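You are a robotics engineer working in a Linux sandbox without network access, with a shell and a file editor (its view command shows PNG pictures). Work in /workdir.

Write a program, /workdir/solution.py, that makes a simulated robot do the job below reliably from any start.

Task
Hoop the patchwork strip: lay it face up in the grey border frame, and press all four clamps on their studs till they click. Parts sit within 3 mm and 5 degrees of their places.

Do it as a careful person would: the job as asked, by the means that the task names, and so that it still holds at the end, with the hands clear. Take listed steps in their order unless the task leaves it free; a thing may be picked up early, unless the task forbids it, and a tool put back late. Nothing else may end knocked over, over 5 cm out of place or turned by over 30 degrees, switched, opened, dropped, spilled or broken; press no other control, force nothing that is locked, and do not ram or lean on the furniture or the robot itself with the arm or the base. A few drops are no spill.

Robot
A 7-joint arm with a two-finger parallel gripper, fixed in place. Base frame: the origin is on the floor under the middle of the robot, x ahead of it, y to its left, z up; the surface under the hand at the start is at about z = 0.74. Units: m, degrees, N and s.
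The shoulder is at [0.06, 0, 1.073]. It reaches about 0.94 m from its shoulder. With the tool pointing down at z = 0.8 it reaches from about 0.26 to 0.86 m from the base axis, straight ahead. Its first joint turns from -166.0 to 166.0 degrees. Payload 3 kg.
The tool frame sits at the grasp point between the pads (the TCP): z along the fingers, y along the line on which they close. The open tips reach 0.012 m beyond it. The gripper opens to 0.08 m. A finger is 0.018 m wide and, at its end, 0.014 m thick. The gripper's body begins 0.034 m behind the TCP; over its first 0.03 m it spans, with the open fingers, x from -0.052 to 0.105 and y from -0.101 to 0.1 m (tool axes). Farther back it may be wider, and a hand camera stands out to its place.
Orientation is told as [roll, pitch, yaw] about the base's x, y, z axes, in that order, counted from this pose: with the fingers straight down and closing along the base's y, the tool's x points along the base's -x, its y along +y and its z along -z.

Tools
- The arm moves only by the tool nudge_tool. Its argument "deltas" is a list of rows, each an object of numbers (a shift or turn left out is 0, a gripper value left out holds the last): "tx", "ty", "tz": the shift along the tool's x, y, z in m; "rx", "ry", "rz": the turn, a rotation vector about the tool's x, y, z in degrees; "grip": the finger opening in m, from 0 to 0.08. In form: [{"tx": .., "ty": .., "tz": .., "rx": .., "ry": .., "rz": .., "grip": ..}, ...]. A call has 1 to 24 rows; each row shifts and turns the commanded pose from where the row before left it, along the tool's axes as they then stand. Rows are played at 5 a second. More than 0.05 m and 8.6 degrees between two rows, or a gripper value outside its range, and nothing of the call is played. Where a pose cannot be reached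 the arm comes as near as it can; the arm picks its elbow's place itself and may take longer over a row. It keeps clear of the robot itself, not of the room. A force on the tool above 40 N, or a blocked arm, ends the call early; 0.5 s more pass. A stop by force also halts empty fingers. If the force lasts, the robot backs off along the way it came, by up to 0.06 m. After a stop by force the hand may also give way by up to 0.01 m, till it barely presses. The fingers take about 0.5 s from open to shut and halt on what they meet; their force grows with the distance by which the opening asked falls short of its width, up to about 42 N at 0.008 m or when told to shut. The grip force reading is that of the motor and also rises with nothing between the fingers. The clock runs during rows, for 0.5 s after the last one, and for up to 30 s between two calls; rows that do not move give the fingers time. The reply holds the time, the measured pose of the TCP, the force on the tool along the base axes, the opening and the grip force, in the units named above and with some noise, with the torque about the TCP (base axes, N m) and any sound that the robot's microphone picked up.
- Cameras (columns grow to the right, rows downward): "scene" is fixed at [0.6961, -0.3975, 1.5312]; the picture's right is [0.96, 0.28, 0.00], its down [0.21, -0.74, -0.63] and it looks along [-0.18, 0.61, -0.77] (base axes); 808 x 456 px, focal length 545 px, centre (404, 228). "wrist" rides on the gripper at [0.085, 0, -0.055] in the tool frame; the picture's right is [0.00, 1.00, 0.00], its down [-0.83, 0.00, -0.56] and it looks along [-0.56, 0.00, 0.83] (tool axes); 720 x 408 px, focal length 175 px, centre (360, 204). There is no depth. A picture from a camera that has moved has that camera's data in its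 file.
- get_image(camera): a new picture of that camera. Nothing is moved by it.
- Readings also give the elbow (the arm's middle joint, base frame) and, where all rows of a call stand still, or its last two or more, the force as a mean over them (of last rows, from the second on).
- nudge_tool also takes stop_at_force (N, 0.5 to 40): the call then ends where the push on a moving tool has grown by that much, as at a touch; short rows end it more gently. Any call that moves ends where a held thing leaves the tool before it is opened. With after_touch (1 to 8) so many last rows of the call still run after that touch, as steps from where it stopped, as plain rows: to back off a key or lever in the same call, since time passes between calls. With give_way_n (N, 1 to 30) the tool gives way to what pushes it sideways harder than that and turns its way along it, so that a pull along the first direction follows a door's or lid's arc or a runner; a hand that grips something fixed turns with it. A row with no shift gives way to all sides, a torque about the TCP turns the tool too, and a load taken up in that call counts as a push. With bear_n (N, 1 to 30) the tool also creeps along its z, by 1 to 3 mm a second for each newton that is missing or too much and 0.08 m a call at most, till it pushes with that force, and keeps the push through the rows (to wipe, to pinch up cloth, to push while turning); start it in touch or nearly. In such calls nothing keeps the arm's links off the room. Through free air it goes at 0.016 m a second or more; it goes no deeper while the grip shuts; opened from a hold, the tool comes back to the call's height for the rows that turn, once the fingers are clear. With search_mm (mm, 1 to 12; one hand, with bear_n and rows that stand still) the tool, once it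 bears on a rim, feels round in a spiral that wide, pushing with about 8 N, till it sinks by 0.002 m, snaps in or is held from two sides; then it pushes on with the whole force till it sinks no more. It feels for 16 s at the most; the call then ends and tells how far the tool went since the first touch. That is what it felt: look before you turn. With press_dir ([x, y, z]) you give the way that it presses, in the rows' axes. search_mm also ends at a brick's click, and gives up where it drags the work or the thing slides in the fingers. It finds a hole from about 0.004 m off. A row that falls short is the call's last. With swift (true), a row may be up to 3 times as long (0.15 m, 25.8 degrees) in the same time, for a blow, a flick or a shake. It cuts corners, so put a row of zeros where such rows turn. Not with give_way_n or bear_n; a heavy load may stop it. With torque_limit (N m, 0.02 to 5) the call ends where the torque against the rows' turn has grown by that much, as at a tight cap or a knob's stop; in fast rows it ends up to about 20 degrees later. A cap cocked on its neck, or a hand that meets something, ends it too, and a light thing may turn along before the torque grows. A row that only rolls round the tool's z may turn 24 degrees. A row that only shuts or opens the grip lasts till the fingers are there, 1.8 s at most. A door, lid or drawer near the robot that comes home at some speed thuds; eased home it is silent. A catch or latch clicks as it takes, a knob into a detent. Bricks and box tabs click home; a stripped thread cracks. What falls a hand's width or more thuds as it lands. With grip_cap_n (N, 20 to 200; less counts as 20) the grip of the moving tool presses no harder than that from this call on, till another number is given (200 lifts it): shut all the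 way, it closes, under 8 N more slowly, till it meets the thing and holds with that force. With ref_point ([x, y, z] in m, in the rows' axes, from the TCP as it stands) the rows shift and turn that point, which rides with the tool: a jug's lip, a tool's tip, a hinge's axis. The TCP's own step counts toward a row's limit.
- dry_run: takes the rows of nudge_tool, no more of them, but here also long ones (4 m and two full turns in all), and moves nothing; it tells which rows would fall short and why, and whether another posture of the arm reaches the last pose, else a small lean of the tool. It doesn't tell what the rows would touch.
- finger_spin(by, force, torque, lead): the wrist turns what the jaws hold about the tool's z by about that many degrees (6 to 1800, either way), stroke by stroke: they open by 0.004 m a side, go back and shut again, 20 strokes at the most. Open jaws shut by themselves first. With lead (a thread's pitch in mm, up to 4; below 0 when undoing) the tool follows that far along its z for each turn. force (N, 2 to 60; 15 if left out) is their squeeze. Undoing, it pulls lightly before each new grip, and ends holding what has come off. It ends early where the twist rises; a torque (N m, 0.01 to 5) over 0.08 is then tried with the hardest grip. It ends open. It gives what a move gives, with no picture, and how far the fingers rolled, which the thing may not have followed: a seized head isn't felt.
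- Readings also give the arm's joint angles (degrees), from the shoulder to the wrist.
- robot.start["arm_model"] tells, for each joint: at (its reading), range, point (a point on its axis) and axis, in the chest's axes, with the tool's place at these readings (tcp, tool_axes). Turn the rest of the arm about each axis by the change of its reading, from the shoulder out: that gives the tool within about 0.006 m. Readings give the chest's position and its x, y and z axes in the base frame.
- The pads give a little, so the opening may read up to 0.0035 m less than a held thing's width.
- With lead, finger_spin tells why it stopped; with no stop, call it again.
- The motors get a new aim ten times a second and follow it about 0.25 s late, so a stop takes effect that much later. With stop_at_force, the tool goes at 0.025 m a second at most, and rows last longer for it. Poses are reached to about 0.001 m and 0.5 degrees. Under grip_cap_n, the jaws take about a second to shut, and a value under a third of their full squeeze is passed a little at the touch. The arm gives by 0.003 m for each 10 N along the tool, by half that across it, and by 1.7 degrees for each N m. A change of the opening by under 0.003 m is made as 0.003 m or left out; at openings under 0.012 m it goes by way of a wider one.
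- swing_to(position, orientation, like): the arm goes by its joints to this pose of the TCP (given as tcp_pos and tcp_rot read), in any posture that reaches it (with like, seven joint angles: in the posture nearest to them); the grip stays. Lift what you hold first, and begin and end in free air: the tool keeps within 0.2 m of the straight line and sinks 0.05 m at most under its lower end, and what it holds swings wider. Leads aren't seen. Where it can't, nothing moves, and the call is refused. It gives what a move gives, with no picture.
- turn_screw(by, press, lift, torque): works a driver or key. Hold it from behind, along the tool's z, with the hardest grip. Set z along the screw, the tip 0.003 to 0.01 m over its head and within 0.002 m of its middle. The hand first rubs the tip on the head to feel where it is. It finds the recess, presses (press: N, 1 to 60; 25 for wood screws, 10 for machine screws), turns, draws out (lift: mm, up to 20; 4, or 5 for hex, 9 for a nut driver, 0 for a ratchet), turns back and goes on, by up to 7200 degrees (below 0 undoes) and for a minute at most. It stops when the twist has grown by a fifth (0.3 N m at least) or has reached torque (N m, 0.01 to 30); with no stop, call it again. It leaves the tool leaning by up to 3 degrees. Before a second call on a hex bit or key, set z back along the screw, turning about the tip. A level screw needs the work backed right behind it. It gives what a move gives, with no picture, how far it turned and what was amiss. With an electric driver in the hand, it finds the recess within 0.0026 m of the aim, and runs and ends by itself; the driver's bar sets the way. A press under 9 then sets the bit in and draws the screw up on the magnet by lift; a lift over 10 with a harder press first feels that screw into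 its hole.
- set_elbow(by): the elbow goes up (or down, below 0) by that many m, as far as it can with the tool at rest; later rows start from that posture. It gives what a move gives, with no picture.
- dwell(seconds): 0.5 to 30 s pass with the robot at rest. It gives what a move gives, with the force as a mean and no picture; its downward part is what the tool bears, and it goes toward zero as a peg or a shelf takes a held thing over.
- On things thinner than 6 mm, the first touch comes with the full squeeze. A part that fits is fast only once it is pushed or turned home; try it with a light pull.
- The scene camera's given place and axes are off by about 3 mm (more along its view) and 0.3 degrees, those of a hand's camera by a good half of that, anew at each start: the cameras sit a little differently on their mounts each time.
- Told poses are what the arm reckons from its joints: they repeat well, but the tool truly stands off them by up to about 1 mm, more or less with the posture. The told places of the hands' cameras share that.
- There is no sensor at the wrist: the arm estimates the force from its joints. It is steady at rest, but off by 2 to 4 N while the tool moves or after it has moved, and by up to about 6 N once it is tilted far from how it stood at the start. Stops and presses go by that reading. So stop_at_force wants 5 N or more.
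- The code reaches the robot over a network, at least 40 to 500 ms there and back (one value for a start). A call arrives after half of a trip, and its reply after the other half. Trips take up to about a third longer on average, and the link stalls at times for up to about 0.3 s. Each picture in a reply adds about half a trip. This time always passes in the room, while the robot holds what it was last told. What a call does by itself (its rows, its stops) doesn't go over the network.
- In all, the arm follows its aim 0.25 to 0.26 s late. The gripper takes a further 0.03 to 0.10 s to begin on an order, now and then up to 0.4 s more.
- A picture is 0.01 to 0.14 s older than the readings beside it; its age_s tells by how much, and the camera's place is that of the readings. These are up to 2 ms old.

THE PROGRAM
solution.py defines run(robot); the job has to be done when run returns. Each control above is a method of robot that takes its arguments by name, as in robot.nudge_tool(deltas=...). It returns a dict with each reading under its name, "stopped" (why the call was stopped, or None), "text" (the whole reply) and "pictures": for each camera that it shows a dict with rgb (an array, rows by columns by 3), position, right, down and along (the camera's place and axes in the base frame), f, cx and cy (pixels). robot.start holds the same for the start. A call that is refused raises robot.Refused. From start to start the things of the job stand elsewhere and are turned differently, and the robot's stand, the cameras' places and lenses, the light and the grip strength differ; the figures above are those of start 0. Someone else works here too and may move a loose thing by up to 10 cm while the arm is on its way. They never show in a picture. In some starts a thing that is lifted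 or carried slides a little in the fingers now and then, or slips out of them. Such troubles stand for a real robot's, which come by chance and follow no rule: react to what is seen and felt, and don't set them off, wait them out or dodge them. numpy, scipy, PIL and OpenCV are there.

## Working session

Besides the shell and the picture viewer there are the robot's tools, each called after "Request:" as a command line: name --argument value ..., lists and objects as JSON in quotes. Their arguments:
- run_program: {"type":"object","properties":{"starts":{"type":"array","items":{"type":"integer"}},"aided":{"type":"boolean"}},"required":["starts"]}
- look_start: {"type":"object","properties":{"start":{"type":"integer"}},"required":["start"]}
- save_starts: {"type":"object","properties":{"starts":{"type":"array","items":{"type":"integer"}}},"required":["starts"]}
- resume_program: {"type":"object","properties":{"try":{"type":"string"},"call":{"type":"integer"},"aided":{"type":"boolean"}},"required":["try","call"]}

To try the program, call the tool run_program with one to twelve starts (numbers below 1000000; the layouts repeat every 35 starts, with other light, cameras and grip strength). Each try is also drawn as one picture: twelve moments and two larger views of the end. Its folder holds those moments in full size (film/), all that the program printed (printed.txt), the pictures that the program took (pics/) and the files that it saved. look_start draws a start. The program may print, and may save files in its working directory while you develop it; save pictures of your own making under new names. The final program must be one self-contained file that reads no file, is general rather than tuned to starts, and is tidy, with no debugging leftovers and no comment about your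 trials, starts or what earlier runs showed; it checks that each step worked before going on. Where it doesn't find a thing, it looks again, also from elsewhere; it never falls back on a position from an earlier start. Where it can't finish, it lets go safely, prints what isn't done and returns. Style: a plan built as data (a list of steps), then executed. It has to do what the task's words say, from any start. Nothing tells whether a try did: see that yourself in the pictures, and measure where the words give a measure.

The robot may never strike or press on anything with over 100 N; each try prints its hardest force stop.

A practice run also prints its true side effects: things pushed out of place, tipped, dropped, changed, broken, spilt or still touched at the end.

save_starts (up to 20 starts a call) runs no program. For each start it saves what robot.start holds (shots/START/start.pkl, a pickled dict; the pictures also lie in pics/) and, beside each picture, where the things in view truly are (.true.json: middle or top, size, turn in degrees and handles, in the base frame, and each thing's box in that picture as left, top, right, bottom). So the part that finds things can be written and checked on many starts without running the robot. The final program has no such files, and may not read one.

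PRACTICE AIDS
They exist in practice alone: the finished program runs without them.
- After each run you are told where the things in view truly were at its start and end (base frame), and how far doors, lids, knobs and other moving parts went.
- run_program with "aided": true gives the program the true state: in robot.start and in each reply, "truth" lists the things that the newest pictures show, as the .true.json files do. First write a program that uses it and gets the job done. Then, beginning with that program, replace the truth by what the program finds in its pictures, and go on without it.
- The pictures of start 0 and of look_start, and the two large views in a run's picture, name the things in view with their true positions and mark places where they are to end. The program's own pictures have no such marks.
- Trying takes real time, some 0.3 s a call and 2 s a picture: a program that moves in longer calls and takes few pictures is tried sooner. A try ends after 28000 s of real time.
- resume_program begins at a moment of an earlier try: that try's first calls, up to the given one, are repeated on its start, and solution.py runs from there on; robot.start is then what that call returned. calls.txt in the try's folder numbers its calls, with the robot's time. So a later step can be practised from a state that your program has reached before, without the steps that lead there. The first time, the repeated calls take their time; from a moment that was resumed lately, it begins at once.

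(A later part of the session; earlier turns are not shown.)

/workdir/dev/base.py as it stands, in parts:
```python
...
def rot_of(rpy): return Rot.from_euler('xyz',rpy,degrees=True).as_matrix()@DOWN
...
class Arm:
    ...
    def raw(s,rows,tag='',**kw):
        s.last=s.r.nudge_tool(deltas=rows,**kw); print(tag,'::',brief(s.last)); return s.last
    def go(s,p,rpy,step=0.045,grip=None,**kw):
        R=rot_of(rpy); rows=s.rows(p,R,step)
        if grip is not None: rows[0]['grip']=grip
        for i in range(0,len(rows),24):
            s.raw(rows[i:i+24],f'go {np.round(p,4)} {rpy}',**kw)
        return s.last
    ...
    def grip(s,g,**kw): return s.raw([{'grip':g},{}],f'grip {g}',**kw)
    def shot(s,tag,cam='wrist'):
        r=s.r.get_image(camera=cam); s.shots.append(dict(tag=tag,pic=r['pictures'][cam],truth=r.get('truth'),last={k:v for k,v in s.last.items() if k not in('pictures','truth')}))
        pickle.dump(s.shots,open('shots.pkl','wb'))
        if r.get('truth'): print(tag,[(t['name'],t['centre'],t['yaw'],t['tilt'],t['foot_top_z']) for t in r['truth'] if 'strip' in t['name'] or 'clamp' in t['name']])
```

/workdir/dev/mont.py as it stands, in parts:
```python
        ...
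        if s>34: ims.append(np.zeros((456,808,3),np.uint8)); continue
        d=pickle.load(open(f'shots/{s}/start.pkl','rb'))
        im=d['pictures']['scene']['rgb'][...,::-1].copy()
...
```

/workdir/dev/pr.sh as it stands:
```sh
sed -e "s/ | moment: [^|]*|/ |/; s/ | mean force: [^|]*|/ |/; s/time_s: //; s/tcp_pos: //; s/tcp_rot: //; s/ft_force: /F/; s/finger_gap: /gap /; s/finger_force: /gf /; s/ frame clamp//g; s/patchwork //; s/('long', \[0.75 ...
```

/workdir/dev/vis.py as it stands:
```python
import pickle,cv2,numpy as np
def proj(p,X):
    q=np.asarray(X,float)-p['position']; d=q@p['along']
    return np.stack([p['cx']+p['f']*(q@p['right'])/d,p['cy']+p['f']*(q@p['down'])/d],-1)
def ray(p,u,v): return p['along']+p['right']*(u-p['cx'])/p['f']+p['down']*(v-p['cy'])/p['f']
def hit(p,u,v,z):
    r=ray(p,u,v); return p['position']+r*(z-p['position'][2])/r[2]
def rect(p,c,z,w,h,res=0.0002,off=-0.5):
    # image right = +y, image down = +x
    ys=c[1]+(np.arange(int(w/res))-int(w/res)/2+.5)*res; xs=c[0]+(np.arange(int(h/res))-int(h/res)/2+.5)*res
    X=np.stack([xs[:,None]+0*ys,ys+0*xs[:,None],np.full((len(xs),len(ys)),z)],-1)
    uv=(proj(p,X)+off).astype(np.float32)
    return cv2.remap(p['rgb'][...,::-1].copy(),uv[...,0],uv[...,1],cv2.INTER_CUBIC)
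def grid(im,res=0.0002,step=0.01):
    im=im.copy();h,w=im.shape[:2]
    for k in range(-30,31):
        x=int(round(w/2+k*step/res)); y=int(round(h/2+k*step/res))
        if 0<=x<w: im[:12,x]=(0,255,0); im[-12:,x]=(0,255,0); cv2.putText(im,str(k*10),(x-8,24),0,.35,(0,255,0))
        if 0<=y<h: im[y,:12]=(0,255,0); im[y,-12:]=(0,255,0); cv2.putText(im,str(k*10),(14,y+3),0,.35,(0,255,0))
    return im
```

View /workdir/dev/a.png

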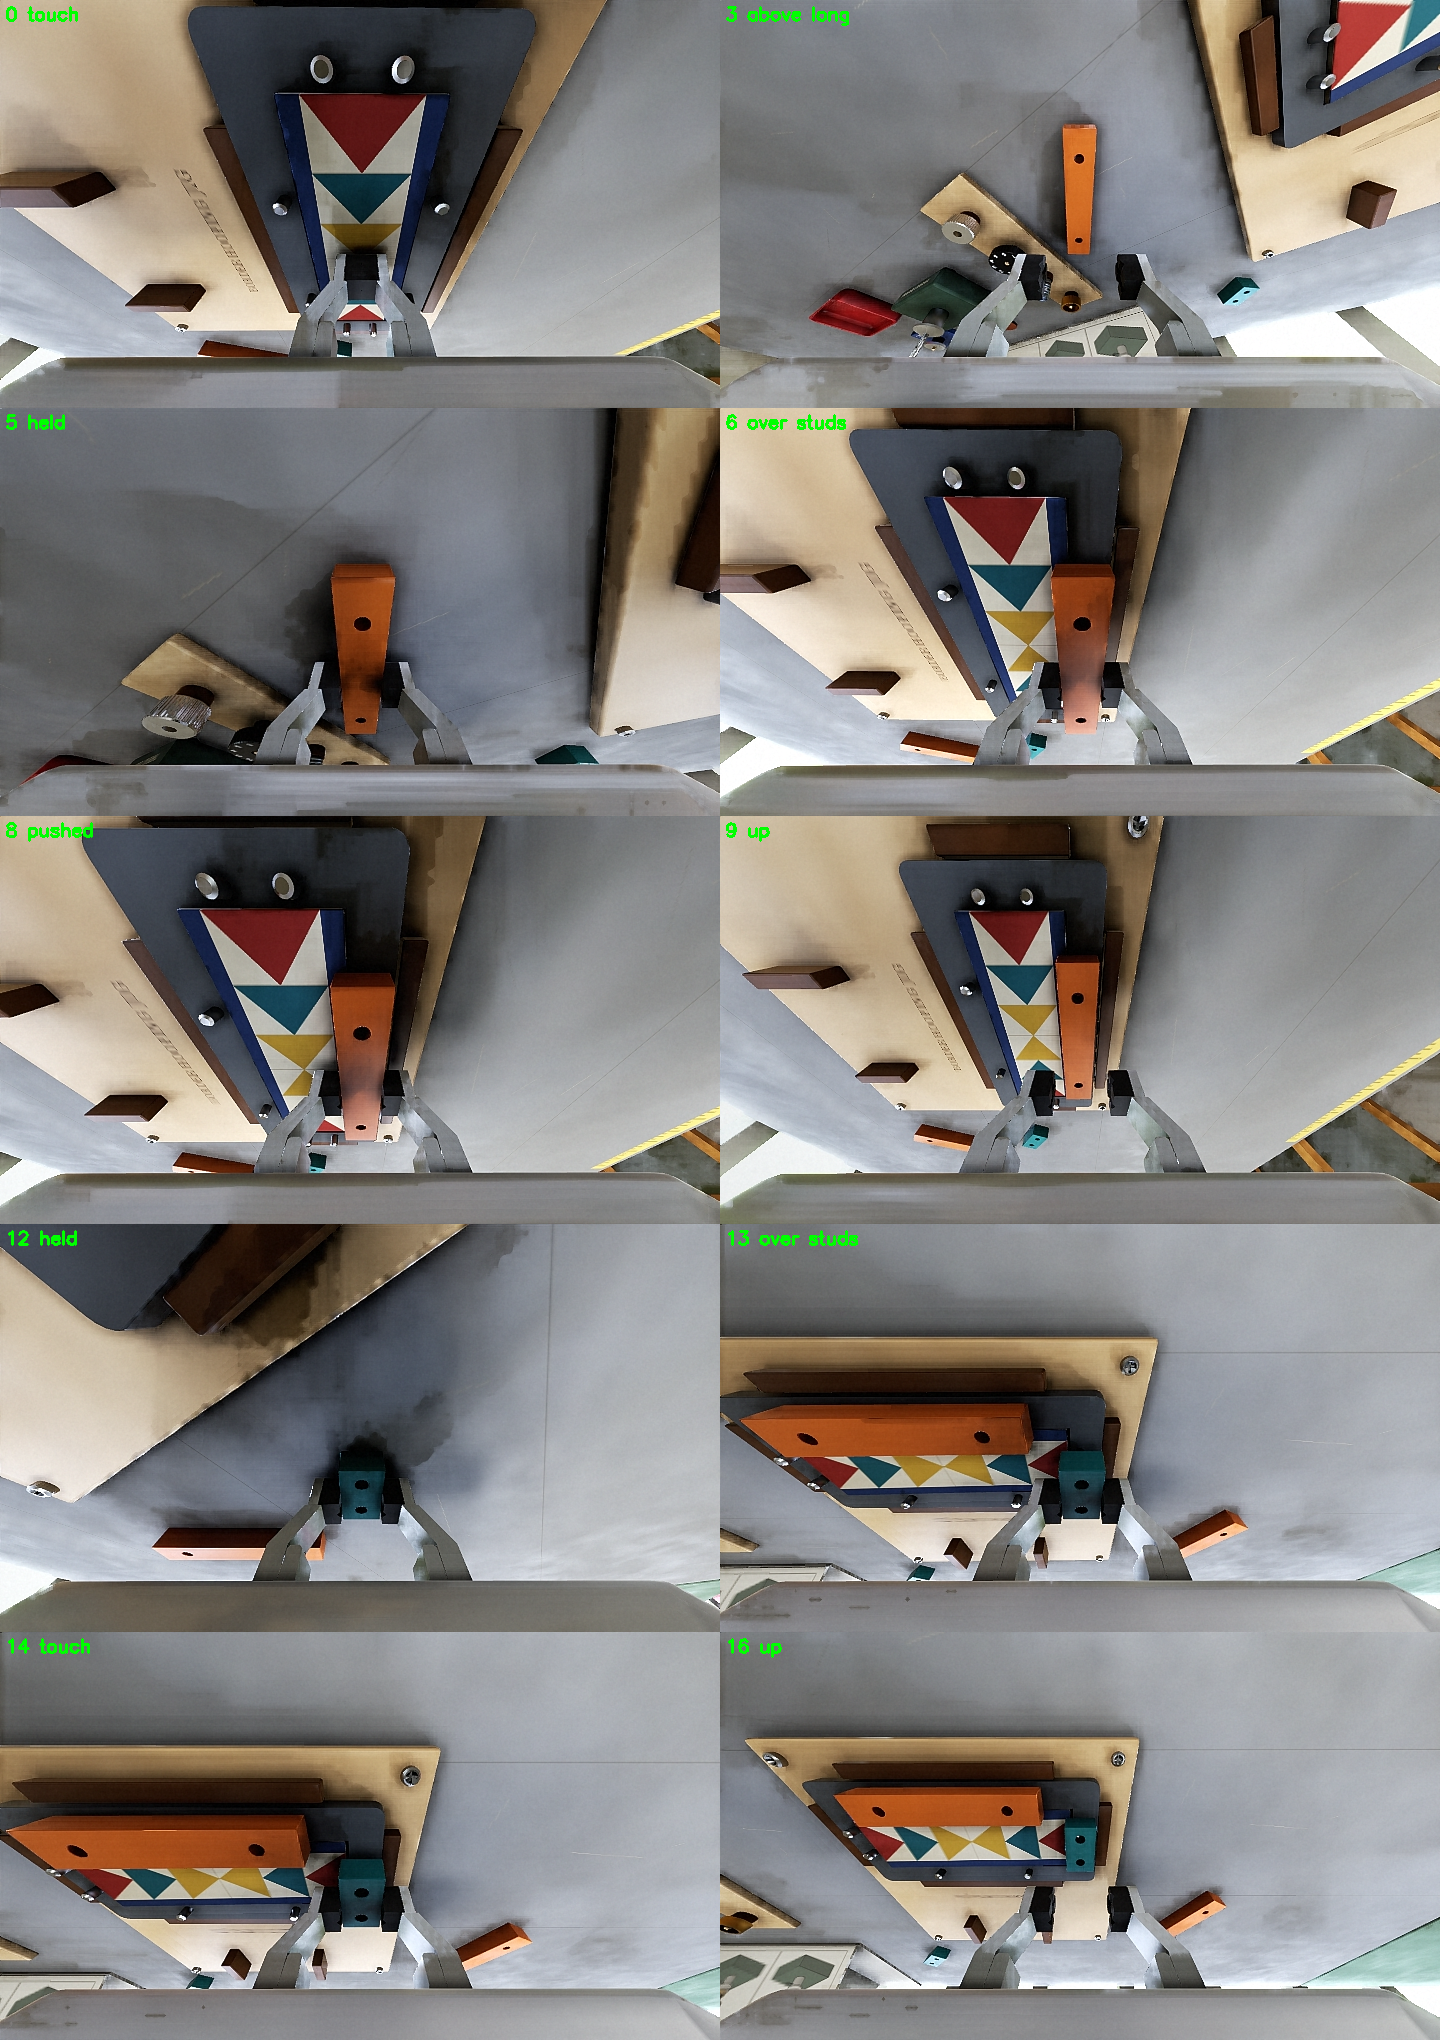

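```bash
cd /workdir; cat dev/base.py > solution.py; cat >> solution.py <<'E'
def run(robot):
    a=Arm(robot)
    fx,fy=0.6135,0.187
    a.go((fx,fy,0.785),(0,0,90),grip=0.0)
    a.go((fx,fy,0.765),(0,0,90),step=0.002,stop_at_force=5)
    a.raw([{'tz':0.002},{},{}],'press')
    a.shot('touch')
    for i in range(4):
        a.raw([{'tx':-0.001},{},{}],'slide')
        a.shot('slid')
    for i in range(6):
        a.raw([{'tx':0.001},{},{}],'slide back')
    a.shot('slid back')
    a.go((fx,fy,0.82),(0,0,90),step=0.02)
    a.shot('up')
    # long clamp
    c=(0.622,-0.051); yaw=145-180
    a.go((*c,0.82),(0,0,yaw),grip=0.04)
    a.go((*c,0.755),(0,0,yaw),step=0.02)
    a.grip(0.0,grip_cap_n=200)
    a.go((*c,0.82),(0,0,yaw),step=0.02)
    t=(fx-0.0345,fy+0.002)
    a.go((*t,0.82),(0,0,90))
    a.go((*t,0.785),(0,0,90),step=0.01)
    a.shot('over studs')
    a.go((*t,0.768),(0,0,90),step=0.002,stop_at_force=6)
    a.shot('touch')
    a.raw([{}]*4,'search',bear_n=25,search_mm=4); print(a.last['text'])
    a.shot('pushed')
    for i in range(6):
        if a.last['stopped'] or 'snap' in a.last['text']: break
        a.raw([{'tz':0.001},{'tz':0.001},{},{}],'push')
    a.shot('pushed')
    a.raw([{'tz':-0.002},{},{}],'back')
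    a.raw([{'tz':-0.002},{},{}],'back')
    a.grip(0.03)
    a.go((*t,0.82),(0,0,90),step=0.02)
    a.shot('up')
E
```

```text
(no output)
```

Request:
resume_program --try "runs/005_start0" --call 24 --aided true

```text
start 0: the program ran to its end; ended at 75 s after 38 calls; force stops 0; side effects: none; picture: runs/009_start0/film.png
truly, at the start (base frame, m): patchwork strip middle [0.753, 0.187, 0.766], turned -90.0 degrees; long frame clamp middle [0.755, 0.401, 0.747], turned -30.0 degrees; long frame clamp middle [0.622, -0.051, 0.747], turned 145.0 degrees; short frame clamp middle [0.643, 0.386, 0.747], turned 150.0 degrees; short frame clamp middle [0.856, 0.038, 0.747], turned 47.0 degrees; thumb nut middle [0.58, -0.143, 0.762], turned -90.0 degrees; border frame middle [0.613, 0.187, 0.758], turned -90.0 degrees; number ring middle [0.632, -0.143, 0.76], turned -90.0 degrees; tension spring middle [0.684, -0.143, 0.766], turned -90.0 degrees; parts board middle [0.658, -0.143, 0.752], turned 0.0 degrees; spring cup middle [0.736, -0.143, 0.76], turned -90.0 degrees
truly, at the end (base frame, m): patchwork strip middle [0.614, 0.186, 0.756], turned -90.0 degrees; long frame clamp middle [0.755, 0.401, 0.747], turned -30.0 degrees; long frame clamp middle [0.58, 0.187, 0.765], turned -90.0 degrees; short frame clamp middle [0.643, 0.386, 0.747], turned 150.0 degrees; short frame clamp middle [0.856, 0.038, 0.747], turned 47.0 degrees; border frame middle [0.614, 0.187, 0.758], turned -90.0 degrees; thumb nut middle [0.58, -0.143, 0.762], turned -90.0 degrees; number ring middle [0.632, -0.143, 0.76], turned -90.0 degrees; parts board middle [0.658, -0.143, 0.752], turned 0.0 degrees; tension spring middle [0.684, -0.143, 0.766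], turned -90.0 degrees; spring cup middle [0.736, -0.143, 0.76], turned -90.0 degrees
mean force: [-1.78, 0.67, 7.76]
moment: [-0.09, -0.11, 0.12]
finger_gap: 0.0211
finger_force: 42.5
joint angles: [9.1, 32.0, 9.4, 124.7, -12.5, 24.3, -61.5]
elbow: [0.2911, 0.051, 1.2981]
joints allow a turn about the tool's z of: [230.0, -180.0]
the tool went since the first touch: [-0.0004, -0.0028, -0.008]
chest position: [-0.0003, -0.0001, 1.0731]
chest axes: [[1.0, 0.0, 0.0001], [0.0, 1.0, 0.0], [-0.0001, 0.0, 1.0]]
heard: snap
stopped in row 4: it sank and bears again, or is held from two sides; the commanded pose is now the measured one
pushed [('patchwork strip', [0.614, 0.186, 0.756], -90.0, 0, [0.755, 0.758]), ('long frame clamp', [0.755, 0.401, 0.747], -30.0, 0, [0.74, 0.754]), ('long frame clamp', [0.58, 0.186, 0.765], -90.0, 0, [0.758, 0.772]), ('short frame clamp', [0.643, 0.386, 0.747], 150.0, 0, [0.74, 0.754]), ('short frame clamp', [0.856, 0.038, 0.747], 47.0, 0, [0.74, 0.754])]
pushed [('patchwork strip', [0.614, 0.186, 0.756], -90.0, 0, [0.755, 0.758]), ('long frame clamp', [0.755, 0.401, 0.747], -30.0, 0, [0.74, 0.754]), ('long frame clamp', [0.58, 0.186, 0.765], -90.0, 0, [0.758, 0.772]), ('short frame clamp', [0.643, 0.386, 0.747], 150.0, 0, [0.74, 0.754]), ('short frame clamp', [0.856, 0.038, 0.747], 47.0, 0, [0.74, 0.754])]
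back :: time_s: 70.7 | tcp_pos: [0.5797, 0.1864, 0.7749] | tcp_rot: [0.1, 0.2, 90.1] | ft_force: [-0.3, 1.5, -2.5] | mean force: [-0.4, 1.55, -2.58] | moment: [-0.08, -0.08, 0.08] | finger_gap: 0.0211 | finger_force: 41.4
back :: time_s: 72.0 | tcp_pos: [0.5795, 0.1865, 0.7762] | tcp_rot: [0.1, 0.2, 90.1] | ft_force: [0.1, 2.0, -3.3] | mean force: [0.05, 1.97, -3.2] | moment: [-0.1, -0.02, 0.07] | finger_gap: 0.0211 | finger_force: 41.8
grip 0.03 :: time_s: 73.1 | tcp_pos: [0.5795, 0.1863, 0.7774] | tcp_rot: [0.1, 0.2, 90.1] | ft_force: [0.3, 1.5, -1.7] | mean force: [0.3, 1.65, -1.93] | moment: [-0.05, -0.11, 0.11] | finger_gap: 0.03 | finger_force: 0.1
go [0.579 0.189 0.82 ] (0, 0, 90) :: time_s: 74.4 | tcp_pos: [0.5789, 0.1892, 0.8196] | tcp_rot: [0.2, 0.2, 90.1] | ft_force: [-0.6, -0.3, -1.7] | moment: [0.06, -0.11, 0.03] | finger_gap: 0.03 | finger_force: 0.0
up [('patchwork strip', [0.614, 0.186, 0.756], -90.0, 0, [0.755, 0.758]), ('long frame clamp', [0.755, 0.401, 0.747], -30.0, 0, [0.74, 0.754]), ('long frame clamp', [0.58, 0.187, 0.765], -90.0, 0, [0.758, 0.772]), ('short frame clamp', [0.643, 0.386, 0.747], 150.0, 0, [0.74, 0.754]), ('short frame clamp', [0.856, 0.038, 0.747], 47.0, 0, [0.74, 0.754])]
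```

```bash
cd /workdir; sh dev/pr.sh runs/009_start0 | sed -e "s/, ('short.*//" | grep -v "^go" | head -60
```

```text
press :: 31.1 | [0.6135, 0.1869, 0.7716] | [0.2, 0.1, 90.2] | F[-0.7, 0.9, 3.2] | gap 0.0 | gf 32.8
touch [('strip', [0.614, 0.186, 0.758], -90.0, 1, [0.755, 0.761]), ('long', [0.622, -0.051, 0.747], 145.0, 0, [0.74, 0.754])
slide :: 32.8 | [0.6131, 0.1878, 0.7699] | [0.2, 0.1, 90.2] | F[0.4, 1.9, -0.1] | gap 0.0 | gf 32.1
slid [('strip', [0.614, 0.186, 0.756], -90.0, 0, [0.755, 0.758]), ('long', [0.622, -0.051, 0.747], 145.0, 0, [0.74, 0.754])
slide :: 34.4 | [0.6137, 0.1891, 0.77] | [0.2, 0.1, 90.2] | F[0.9, 1.8, -1.0] | gap 0.0 | gf 32.5
slid [('strip', [0.614, 0.187, 0.756], -90.0, 0, [0.755, 0.758]), ('long', [0.622, -0.051, 0.747], 145.0, 0, [0.74, 0.754])
slide :: 36.1 | [0.6137, 0.1896, 0.77] | [0.2, 0.1, 90.2] | F[0.7, 1.4, -1.2] | gap 0.0 | gf 32.7
slid [('strip', [0.614, 0.187, 0.756], -90.0, 0, [0.755, 0.758]), ('long', [0.622, -0.051, 0.747], 145.0, 0, [0.74, 0.754])
slide :: 37.7 | [0.6133, 0.191, 0.77] | [0.2, 0.1, 90.2] | F[0.8, 1.3, -0.9] | gap 0.0 | gf 32.1
slid [('strip', [0.614, 0.187, 0.756], -90.0, 0, [0.755, 0.758]), ('long', [0.622, -0.051, 0.747], 145.0, 0, [0.74, 0.754])
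slide back :: 39.4 | [0.6135, 0.1898, 0.7702] | [0.2, 0.1, 90.2] | F[0.6, 1.4, -0.8] | gap 0.0 | gf 32.4
slide back :: 40.8 | [0.614, 0.1888, 0.7699] | [0.2, 0.1, 90.2] | F[0.9, 1.4, -0.4] | gap 0.0 | gf 32.5
slide back :: 42.0 | [0.613, 0.1877, 0.7699] | [0.2, 0.1, 90.2] | F[0.7, 1.1, -0.1] | gap 0.0 | gf 32.5
slide back :: 43.4 | [0.6135, 0.1868, 0.77] | [0.2, 0.1, 90.2] | F[0.8, 1.3, 0.3] | gap 0.0 | gf 32.2
slide back :: 44.7 | [0.6136, 0.1857, 0.7702] | [0.2, 0.1, 90.2] | F[0.7, 1.0, -0.3] | gap 0.0 | gf 32.4
slide back :: 46.0 | [0.6141, 0.1847, 0.7701] | [0.2, 0.1, 90.2] | F[0.7, 0.4, -0.3] | gap 0.0 | gf 33.0
slid back [('strip', [0.614, 0.186, 0.756], -90.0, 0, [0.755, 0.758]), ('long', [0.622, -0.051, 0.747], 145.0, 0, [0.74, 0.754])
up [('strip', [0.614, 0.186, 0.756], -90.0, 0, [0.755, 0.758]), ('long', [0.622, -0.051, 0.747], 145.0, 0, [0.74, 0.754])
grip 0.0 :: 54.8 | [0.622, -0.0514, 0.7554] | [0.2, 0.2, -34.9] | F[-1.3, 2.8, -1.2] | gap 0.0211 | gf 41.7
over studs [('strip', [0.614, 0.186, 0.756], -90.0, 0, [0.755, 0.758]), ('long', [0.579, 0.189, 0.777], -90.0, 0, [0.769, 0.784])
touch [('strip', [0.614, 0.186, 0.756], -90.0, 0, [0.755, 0.758]), ('long', [0.58, 0.189, 0.773], -90.0, 0, [0.766, 0.781])
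search :: 68.7 | [0.5793, 0.1864, 0.7734] | [0.1, 0.2, 90.1] | F[-0.5, 1.4, 0.6] | gap 0.0211 | gf 42.5 | the tool went since the first touch: [-0.0004, -0.0028, -0.008] | heard: snap | stopped in row 4: it sank and bears again, or is held from two sides; the commanded pose is now the measured one
68.7
[0.5793, 0.1864, 0.7734]
[0.1, 0.2, 90.1]
F[-0.5, 1.4, 0.6]
mean force: [-1.78, 0.67, 7.76]
moment: [-0.09, -0.11, 0.12]
gap 0.0211
gf 42.5
joint angles: [9.1, 32.0, 9.4, 124.7, -12.5, 24.3, -61.5]
elbow: [0.2911, 0.051, 1.2981]
joints allow a turn about the tool's z of: [230.0, -180.0]
the tool went since the first touch: [-0.0004, -0.0028, -0.008]
chest position: [-0.0003, -0.0001, 1.0731]
chest axes: [[1.0, 0.0, 0.0001], [0.0, 1.0, 0.0], [-0.0001, 0.0, 1.0]]
heard: snap
stopped in row 4: it sank and bears again, or is held from two sides; the commanded pose is now the measured one
pushed [('strip', [0.614, 0.186, 0.756], -90.0, 0, [0.755, 0.758]), ('long', [0.58, 0.186, 0.765], -90.0, 0, [0.758, 0.772])
pushed [('strip', [0.614, 0.186, 0.756], -90.0, 0, [0.755, 0.758]), ('long', [0.58, 0.186, 0.765], -90.0, 0, [0.758, 0.772])
back :: 70.7 | [0.5797, 0.1864, 0.7749] | [0.1, 0.2, 90.1] | F[-0.3, 1.5, -2.5] | gap 0.0211 | gf 41.4
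back :: 72.0 | [0.5795, 0.1865, 0.7762] | [0.1, 0.2, 90.1] | F[0.1, 2.0, -3.3] | gap 0.0211 | gf 41.8
grip 0.03 :: 73.1 | [0.5795, 0.1863, 0.7774] | [0.1, 0.2, 90.1] | F[0.3, 1.5, -1.7] | gap 0.03 | gf 0.1
up [('strip', [0.614, 0.186, 0.756], -90.0, 0, [0.755, 0.758]), ('long', [0.58, 0.187, 0.765], -90.0, 0, [0.758, 0.772])
```

```bash
cd /workdir; python3 - <<'E'
import sys; sys.path.insert(0,'dev')
from vis import *
import json
def load(s):
    d=pickle.load(open(f'shots/{s}/start.pkl','rb'))
    t=[t for t in json.load(open(f'shots/{s}/pics/000_scene.true.json'))['things'] if 'strip' in t['name']][0]
    p=dict(d['pictures']['scene']); p['position']=p['position']-[t['centre'][0]-0.14,t['centre'][1],0.74]
    return p
def tri(obs):
    A=np.zeros((3,3));b=np.zeros(3)
    for s,u,v in obs:
        p=load(s); r=ray(p,u,v); r/=np.linalg.norm(r); M=np.eye(3)-np.outer(r,r); A+=M;b+=M@p['position']
    return np.linalg.solve(A,b).round(3)
print('front corner',hit(load(4),238,171,0).round(3),hit(load(5),245,202,0).round(3),hit(load(1),241,181,0).round(3))
print('back corner',hit(load(4),148,167,0).round(3),hit(load(5),143,238,0).round(3))
print('top corner',tri([(4,126,47),(5,63,41),(1,108,41)]))
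print('far front',hit(load(4),288,75,0).round(3),hit(load(5),211,94,0).round(3))
ims=[]
for s in (5,9):
    p=load(s); im=rect(p,(0.12,-0.15),0.0,1.0,0.8,res=0.00125)
    for k in range(-10,10):
        x=int(400+(k*.1+.15)/.00125); y=int(320+(k*.1-.12)/.00125)
        if 0<=x<800: im[:,x]=(0,255,0); cv2.putText(im,f'{k*.1:.1f}',(x,14),0,.5,(0,255,0))
        if 0<=y<640: im[y,:]=(0,255,0); cv2.putText(im,f'{k*.1:.1f}',(2,y),0,.5,(0,255,0))
    ims.append(im)
S=pickle.load(open('runs/005_start0/shots.pkl','rb'))
b=grid(rect(S[8]['pic'],(0.613+0.07,0.187),0.748,0.32,0.32,res=0.0004),0.0004)
S0=[s['pictures']['wrist'] for s in pickle.load(open('runs/004_start0/shots.pkl','rb'))]
c=np.vstack([grid(rect(S0[4],(0.753,0.187),0.768,0.2,0.08,res=0.00025),0.00025),
 grid(rect(S[9]['pic'],(0.622,-0.051),0.754,0.1,0.12,res=0.00025),0.00025).repeat(1,1).tolist() and np.hstack([grid(rect(S[9]['pic'],(0.622,-0.051),0.754,0.1,0.12,res=0.00025),0.00025),grid(rect(S[10]['pic'],(0.643,0.386),0.754,0.1,0.12,res=0.00025),0.00025)])])
cv2.imwrite('dev/a.png',np.vstack([np.hstack(ims),np.hstack([b,c])]))
E
```

```text
front corner [ 0.23  -0.276  0.   ] [ 0.218 -0.273  0.   ] [ 0.213 -0.257  0.   ]
back corner [ 0.419 -0.271  0.   ] [ 0.416 -0.278  0.   ]
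top corner [ 0.354 -0.249  0.323]
far front [ 0.233 -0.699  0.   ] [ 0.182 -0.651  0.   ]
```

View /workdir/dev/a.png

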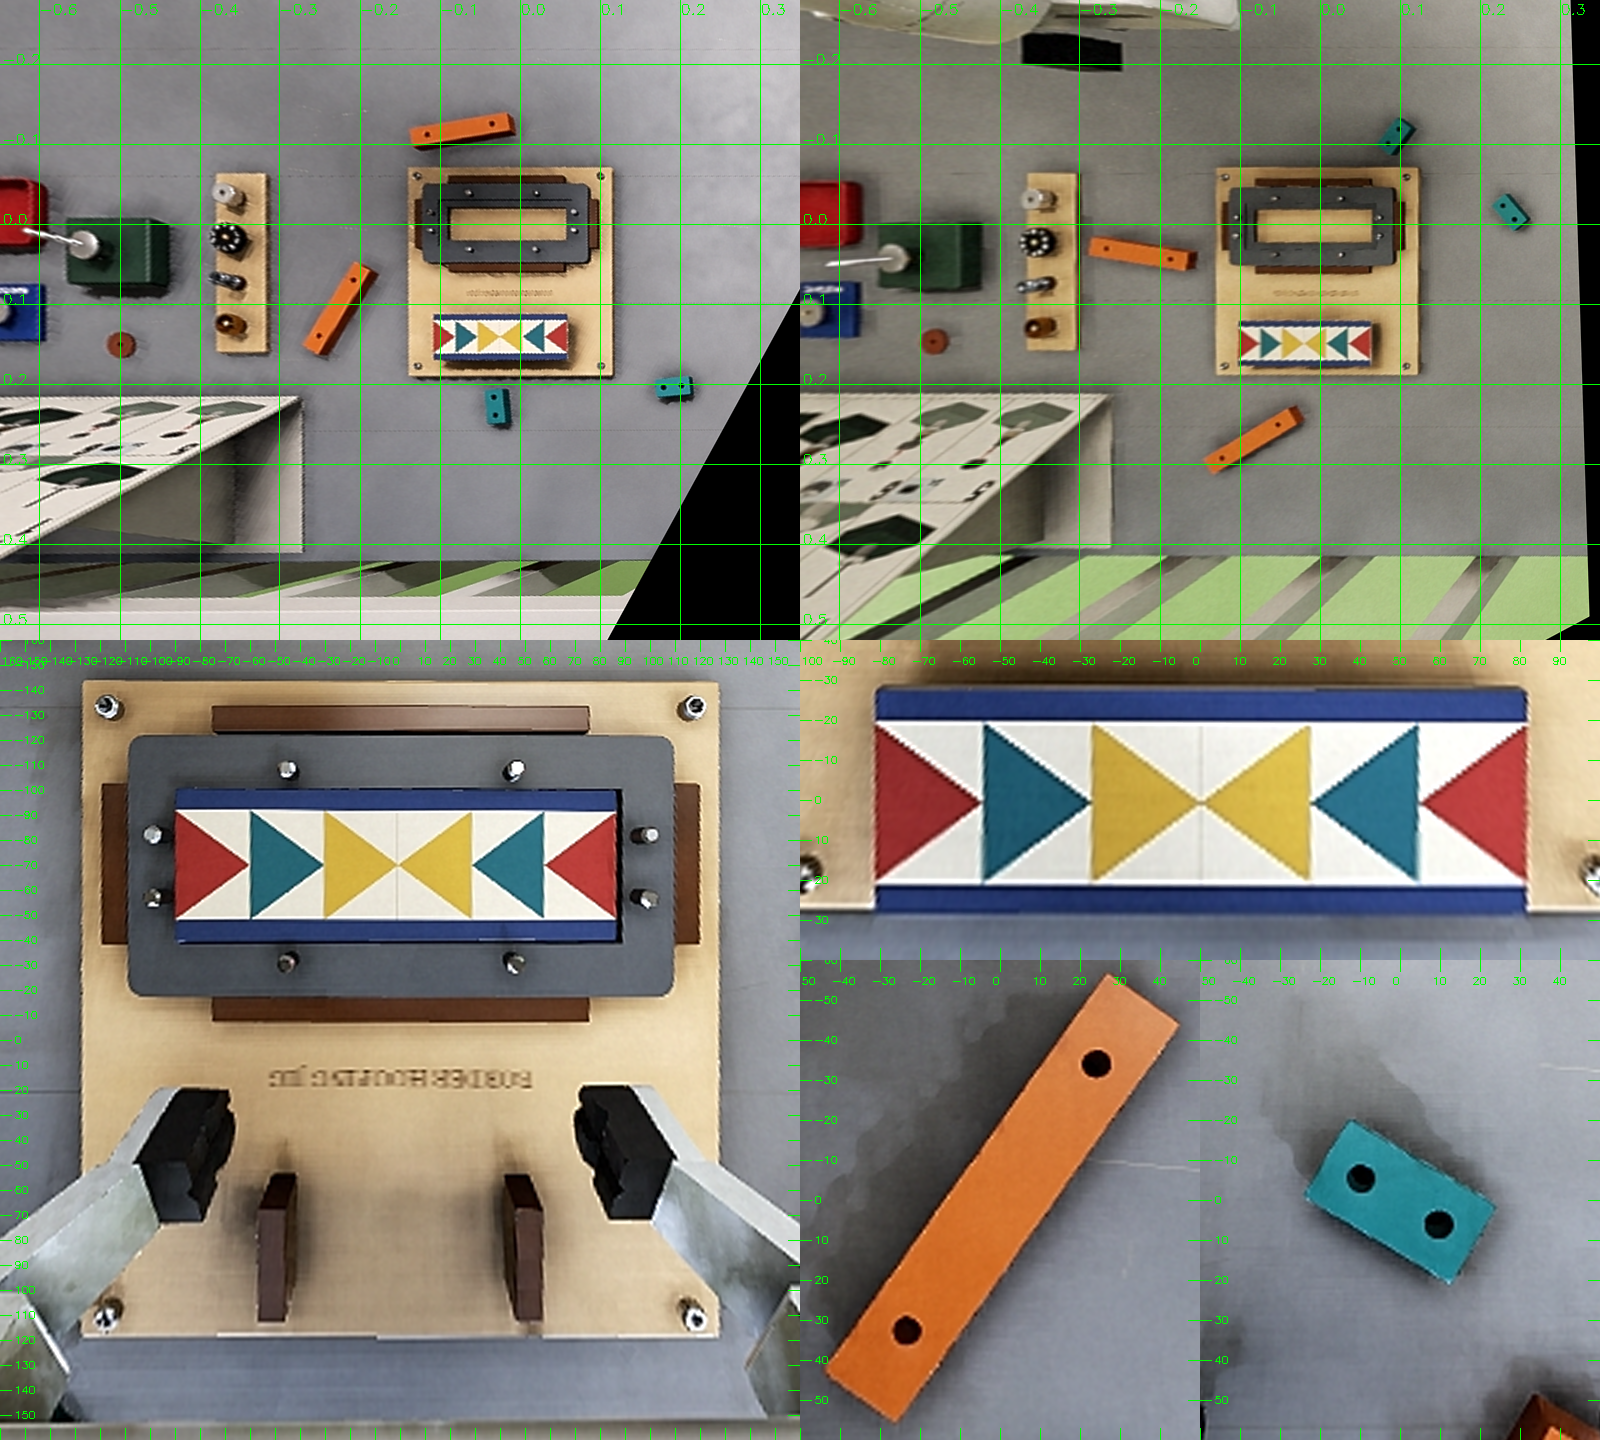

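```bash
cd /workdir; cat > dev/truth.py <<'E'
import pickle,json,numpy as np
def load(s):
    d=pickle.load(open(f'/workdir/shots/{s}/start.pkl','rb'))
    th={}
    for c in ('scene','wrist'):
        for t in json.load(open(f'/workdir/shots/{s}/pics/000_{c}.true.json'))['things']:
            th[(t['name'],tuple(t['centre']))]=t
    out={'strip':[],'long':[],'short':[]}
    def P(c,yaw):
        T=np.eye(4);a=np.radians(yaw);T[:2,:2]=[[np.cos(a),-np.sin(a)],[np.sin(a),np.cos(a)]];T[:3,3]=c;return T
    for t in th.values():
        if 'strip' in t['name']: out['strip'].append(P(t['centre'][:2]+[0.7665],t['yaw']))
        if 'long frame' in t['name']: out['long'].append(P(t['centre'],t['yaw']))
        if 'short frame' in t['name']: out['short'].append(P(t['centre'],t['yaw']+90))
    J=out['strip'][0].copy(); J[:3,3]-=0.14*J[:3,1]; J[2,3]=0.758; out['jig']=J
    return d,out
E
python3 - <<'E'
import sys; sys.path.insert(0,'dev')
from vis import *
from truth import load
import colorsys
rows={}
for s in range(35):
    d,o=load(s)
    for cam in ('scene','wrist'):
        p=d['pictures'][cam]
        def col(name,T,pts):
            X=np.array(pts)@T[:3,:3].T+T[:3,3]; uv=proj(p,X).astype(int)
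            if (uv<0).any() or (uv[:,0]>=p['rgb'].shape[1]).any() or (uv[:,1]>=(456 if cam=='scene' else 250)).any(): return
            c=np.median(p['rgb'][uv[:,1],uv[:,0]],0); h,sa,v=colorsys.rgb_to_hsv(*(c/255)); rows.setdefault(name,[]).append(((h*360+30)%360-30,sa,v))
        for T in o['long']: col('orange',T,[(x,0,.007) for x in np.linspace(-.03,.03,9)])
        for T in o['short']: col('teal',T,[(0,y,.007) for y in np.linspace(-.004,.004,3)])
        S=o['strip'][0];J=o['jig']
        for sg in(1,-1):
            col('red',S,[(sg*.071,0,.0015)]);col('s_teal',S,[(sg*.044,0,.0015)]);col('yellow',S,[(sg*.018,0,.0015)]);col('blue',S,[(x,sg*.0238,.0015) for x in(-.03,0,.03)])
            col('wood',J,[(sg*x,.085,-.009) for x in(.07,.08,.09,.1)]); col('frame',J,[(x,sg*.04,0) for x in(-.02,0,.02,.07)]); col('stop',J,[(x,sg*.054,-.002) for x in(-.02,0,.02)])
            col('table',J,[(sg*x,y,-.018) for x in(.16,.2,.24) for y in(-.1,0,.1)])
        col('white',S,[(0,.012,.0015),(0,-.012,.0015)])
for k,v in rows.items():
    v=np.array(v); print(f'{k:8s}',len(v),'H',np.percentile(v[:,0],[0,3,50,97,100]).round(0),'S',np.percentile(v[:,1],[0,3,50,97,100]).round(2),'V',np.percentile(v[:,2],[0,3,50,97,100]).round(2))
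# finger outline in the plane x=+0.009 of the tool
S=pickle.load(open('runs/008_start0/shots.pkl','rb')); s=S[3]; p=s['pic']
from base import rot_of
R=rot_of(s['last']['tcp_rot']); t=np.array(s['last']['tcp_pos']); print(s['last']['finger_gap'])
ys=np.arange(-.06,.06,.0002); zs=np.arange(-.045,.025,.0002)
X=np.stack([np.full((len(zs),len(ys)),.009),ys+0*zs[:,None],zs[:,None]+0*ys],-1)@R.T+t
uv=(proj(p,X)-.5).astype(np.float32); im=cv2.remap(p['rgb'][...,::-1].copy(),uv[...,0],uv[...,1],cv2.INTER_CUBIC)
cv2.imwrite('dev/a.png',grid(im))
E
```

```text
orange   114 H [18. 21. 25. 31. 35.] S [0.37 0.5  0.79 0.87 0.89] V [0.69 0.7  0.85 1.   1.  ]
teal     113 H [170. 174. 182. 189. 190.] S [0.15 0.39 0.7  0.85 1.  ] V [0.02 0.28 0.52 0.75 0.96]
red      83 H [ 0.  1.  4. 16. 60.] S [0.   0.22 0.71 0.77 0.78] V [0.51 0.51 0.67 1.   1.  ]
s_teal   84 H [  0.  49. 187. 193. 194.] S [0.   0.06 0.6  0.67 0.68] V [0.28 0.33 0.45 0.98 1.  ]
yellow   84 H [36. 42. 46. 55. 60.] S [0.11 0.18 0.67 0.73 0.75] V [0.71 0.72 0.85 1.   1.  ]
blue     87 H [-20.   0. 225. 280. 324.] S [0.   0.02 0.38 0.58 0.82] V [0.17 0.2  0.41 1.   1.  ]
wood     111 H [ 33.  34.  39.  51. 180.] S [0.01 0.18 0.35 0.46 0.49] V [0.64 0.72 0.84 1.   1.  ]
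frame    128 H [-30.  -1. 193. 282. 330.] S [0.   0.01 0.06 0.19 0.65] V [0.17 0.23 0.33 0.52 0.7 ]
stop     127 H [-30.  17.  23.  70. 330.] S [0.05 0.1  0.63 0.85 1.  ] V [0.09 0.19 0.32 0.73 0.91]
table    102 H [-30.   0.  64. 300. 323.] S [0.01 0.01 0.05 0.15 0.42] V [0.36 0.38 0.56 0.74 0.89]
white    41 H [ 0. 33. 46. 62. 64.] S [0.   0.02 0.1  0.21 0.27] V [0.51 0.56 0.92 1.   1.  ]
0.04
```

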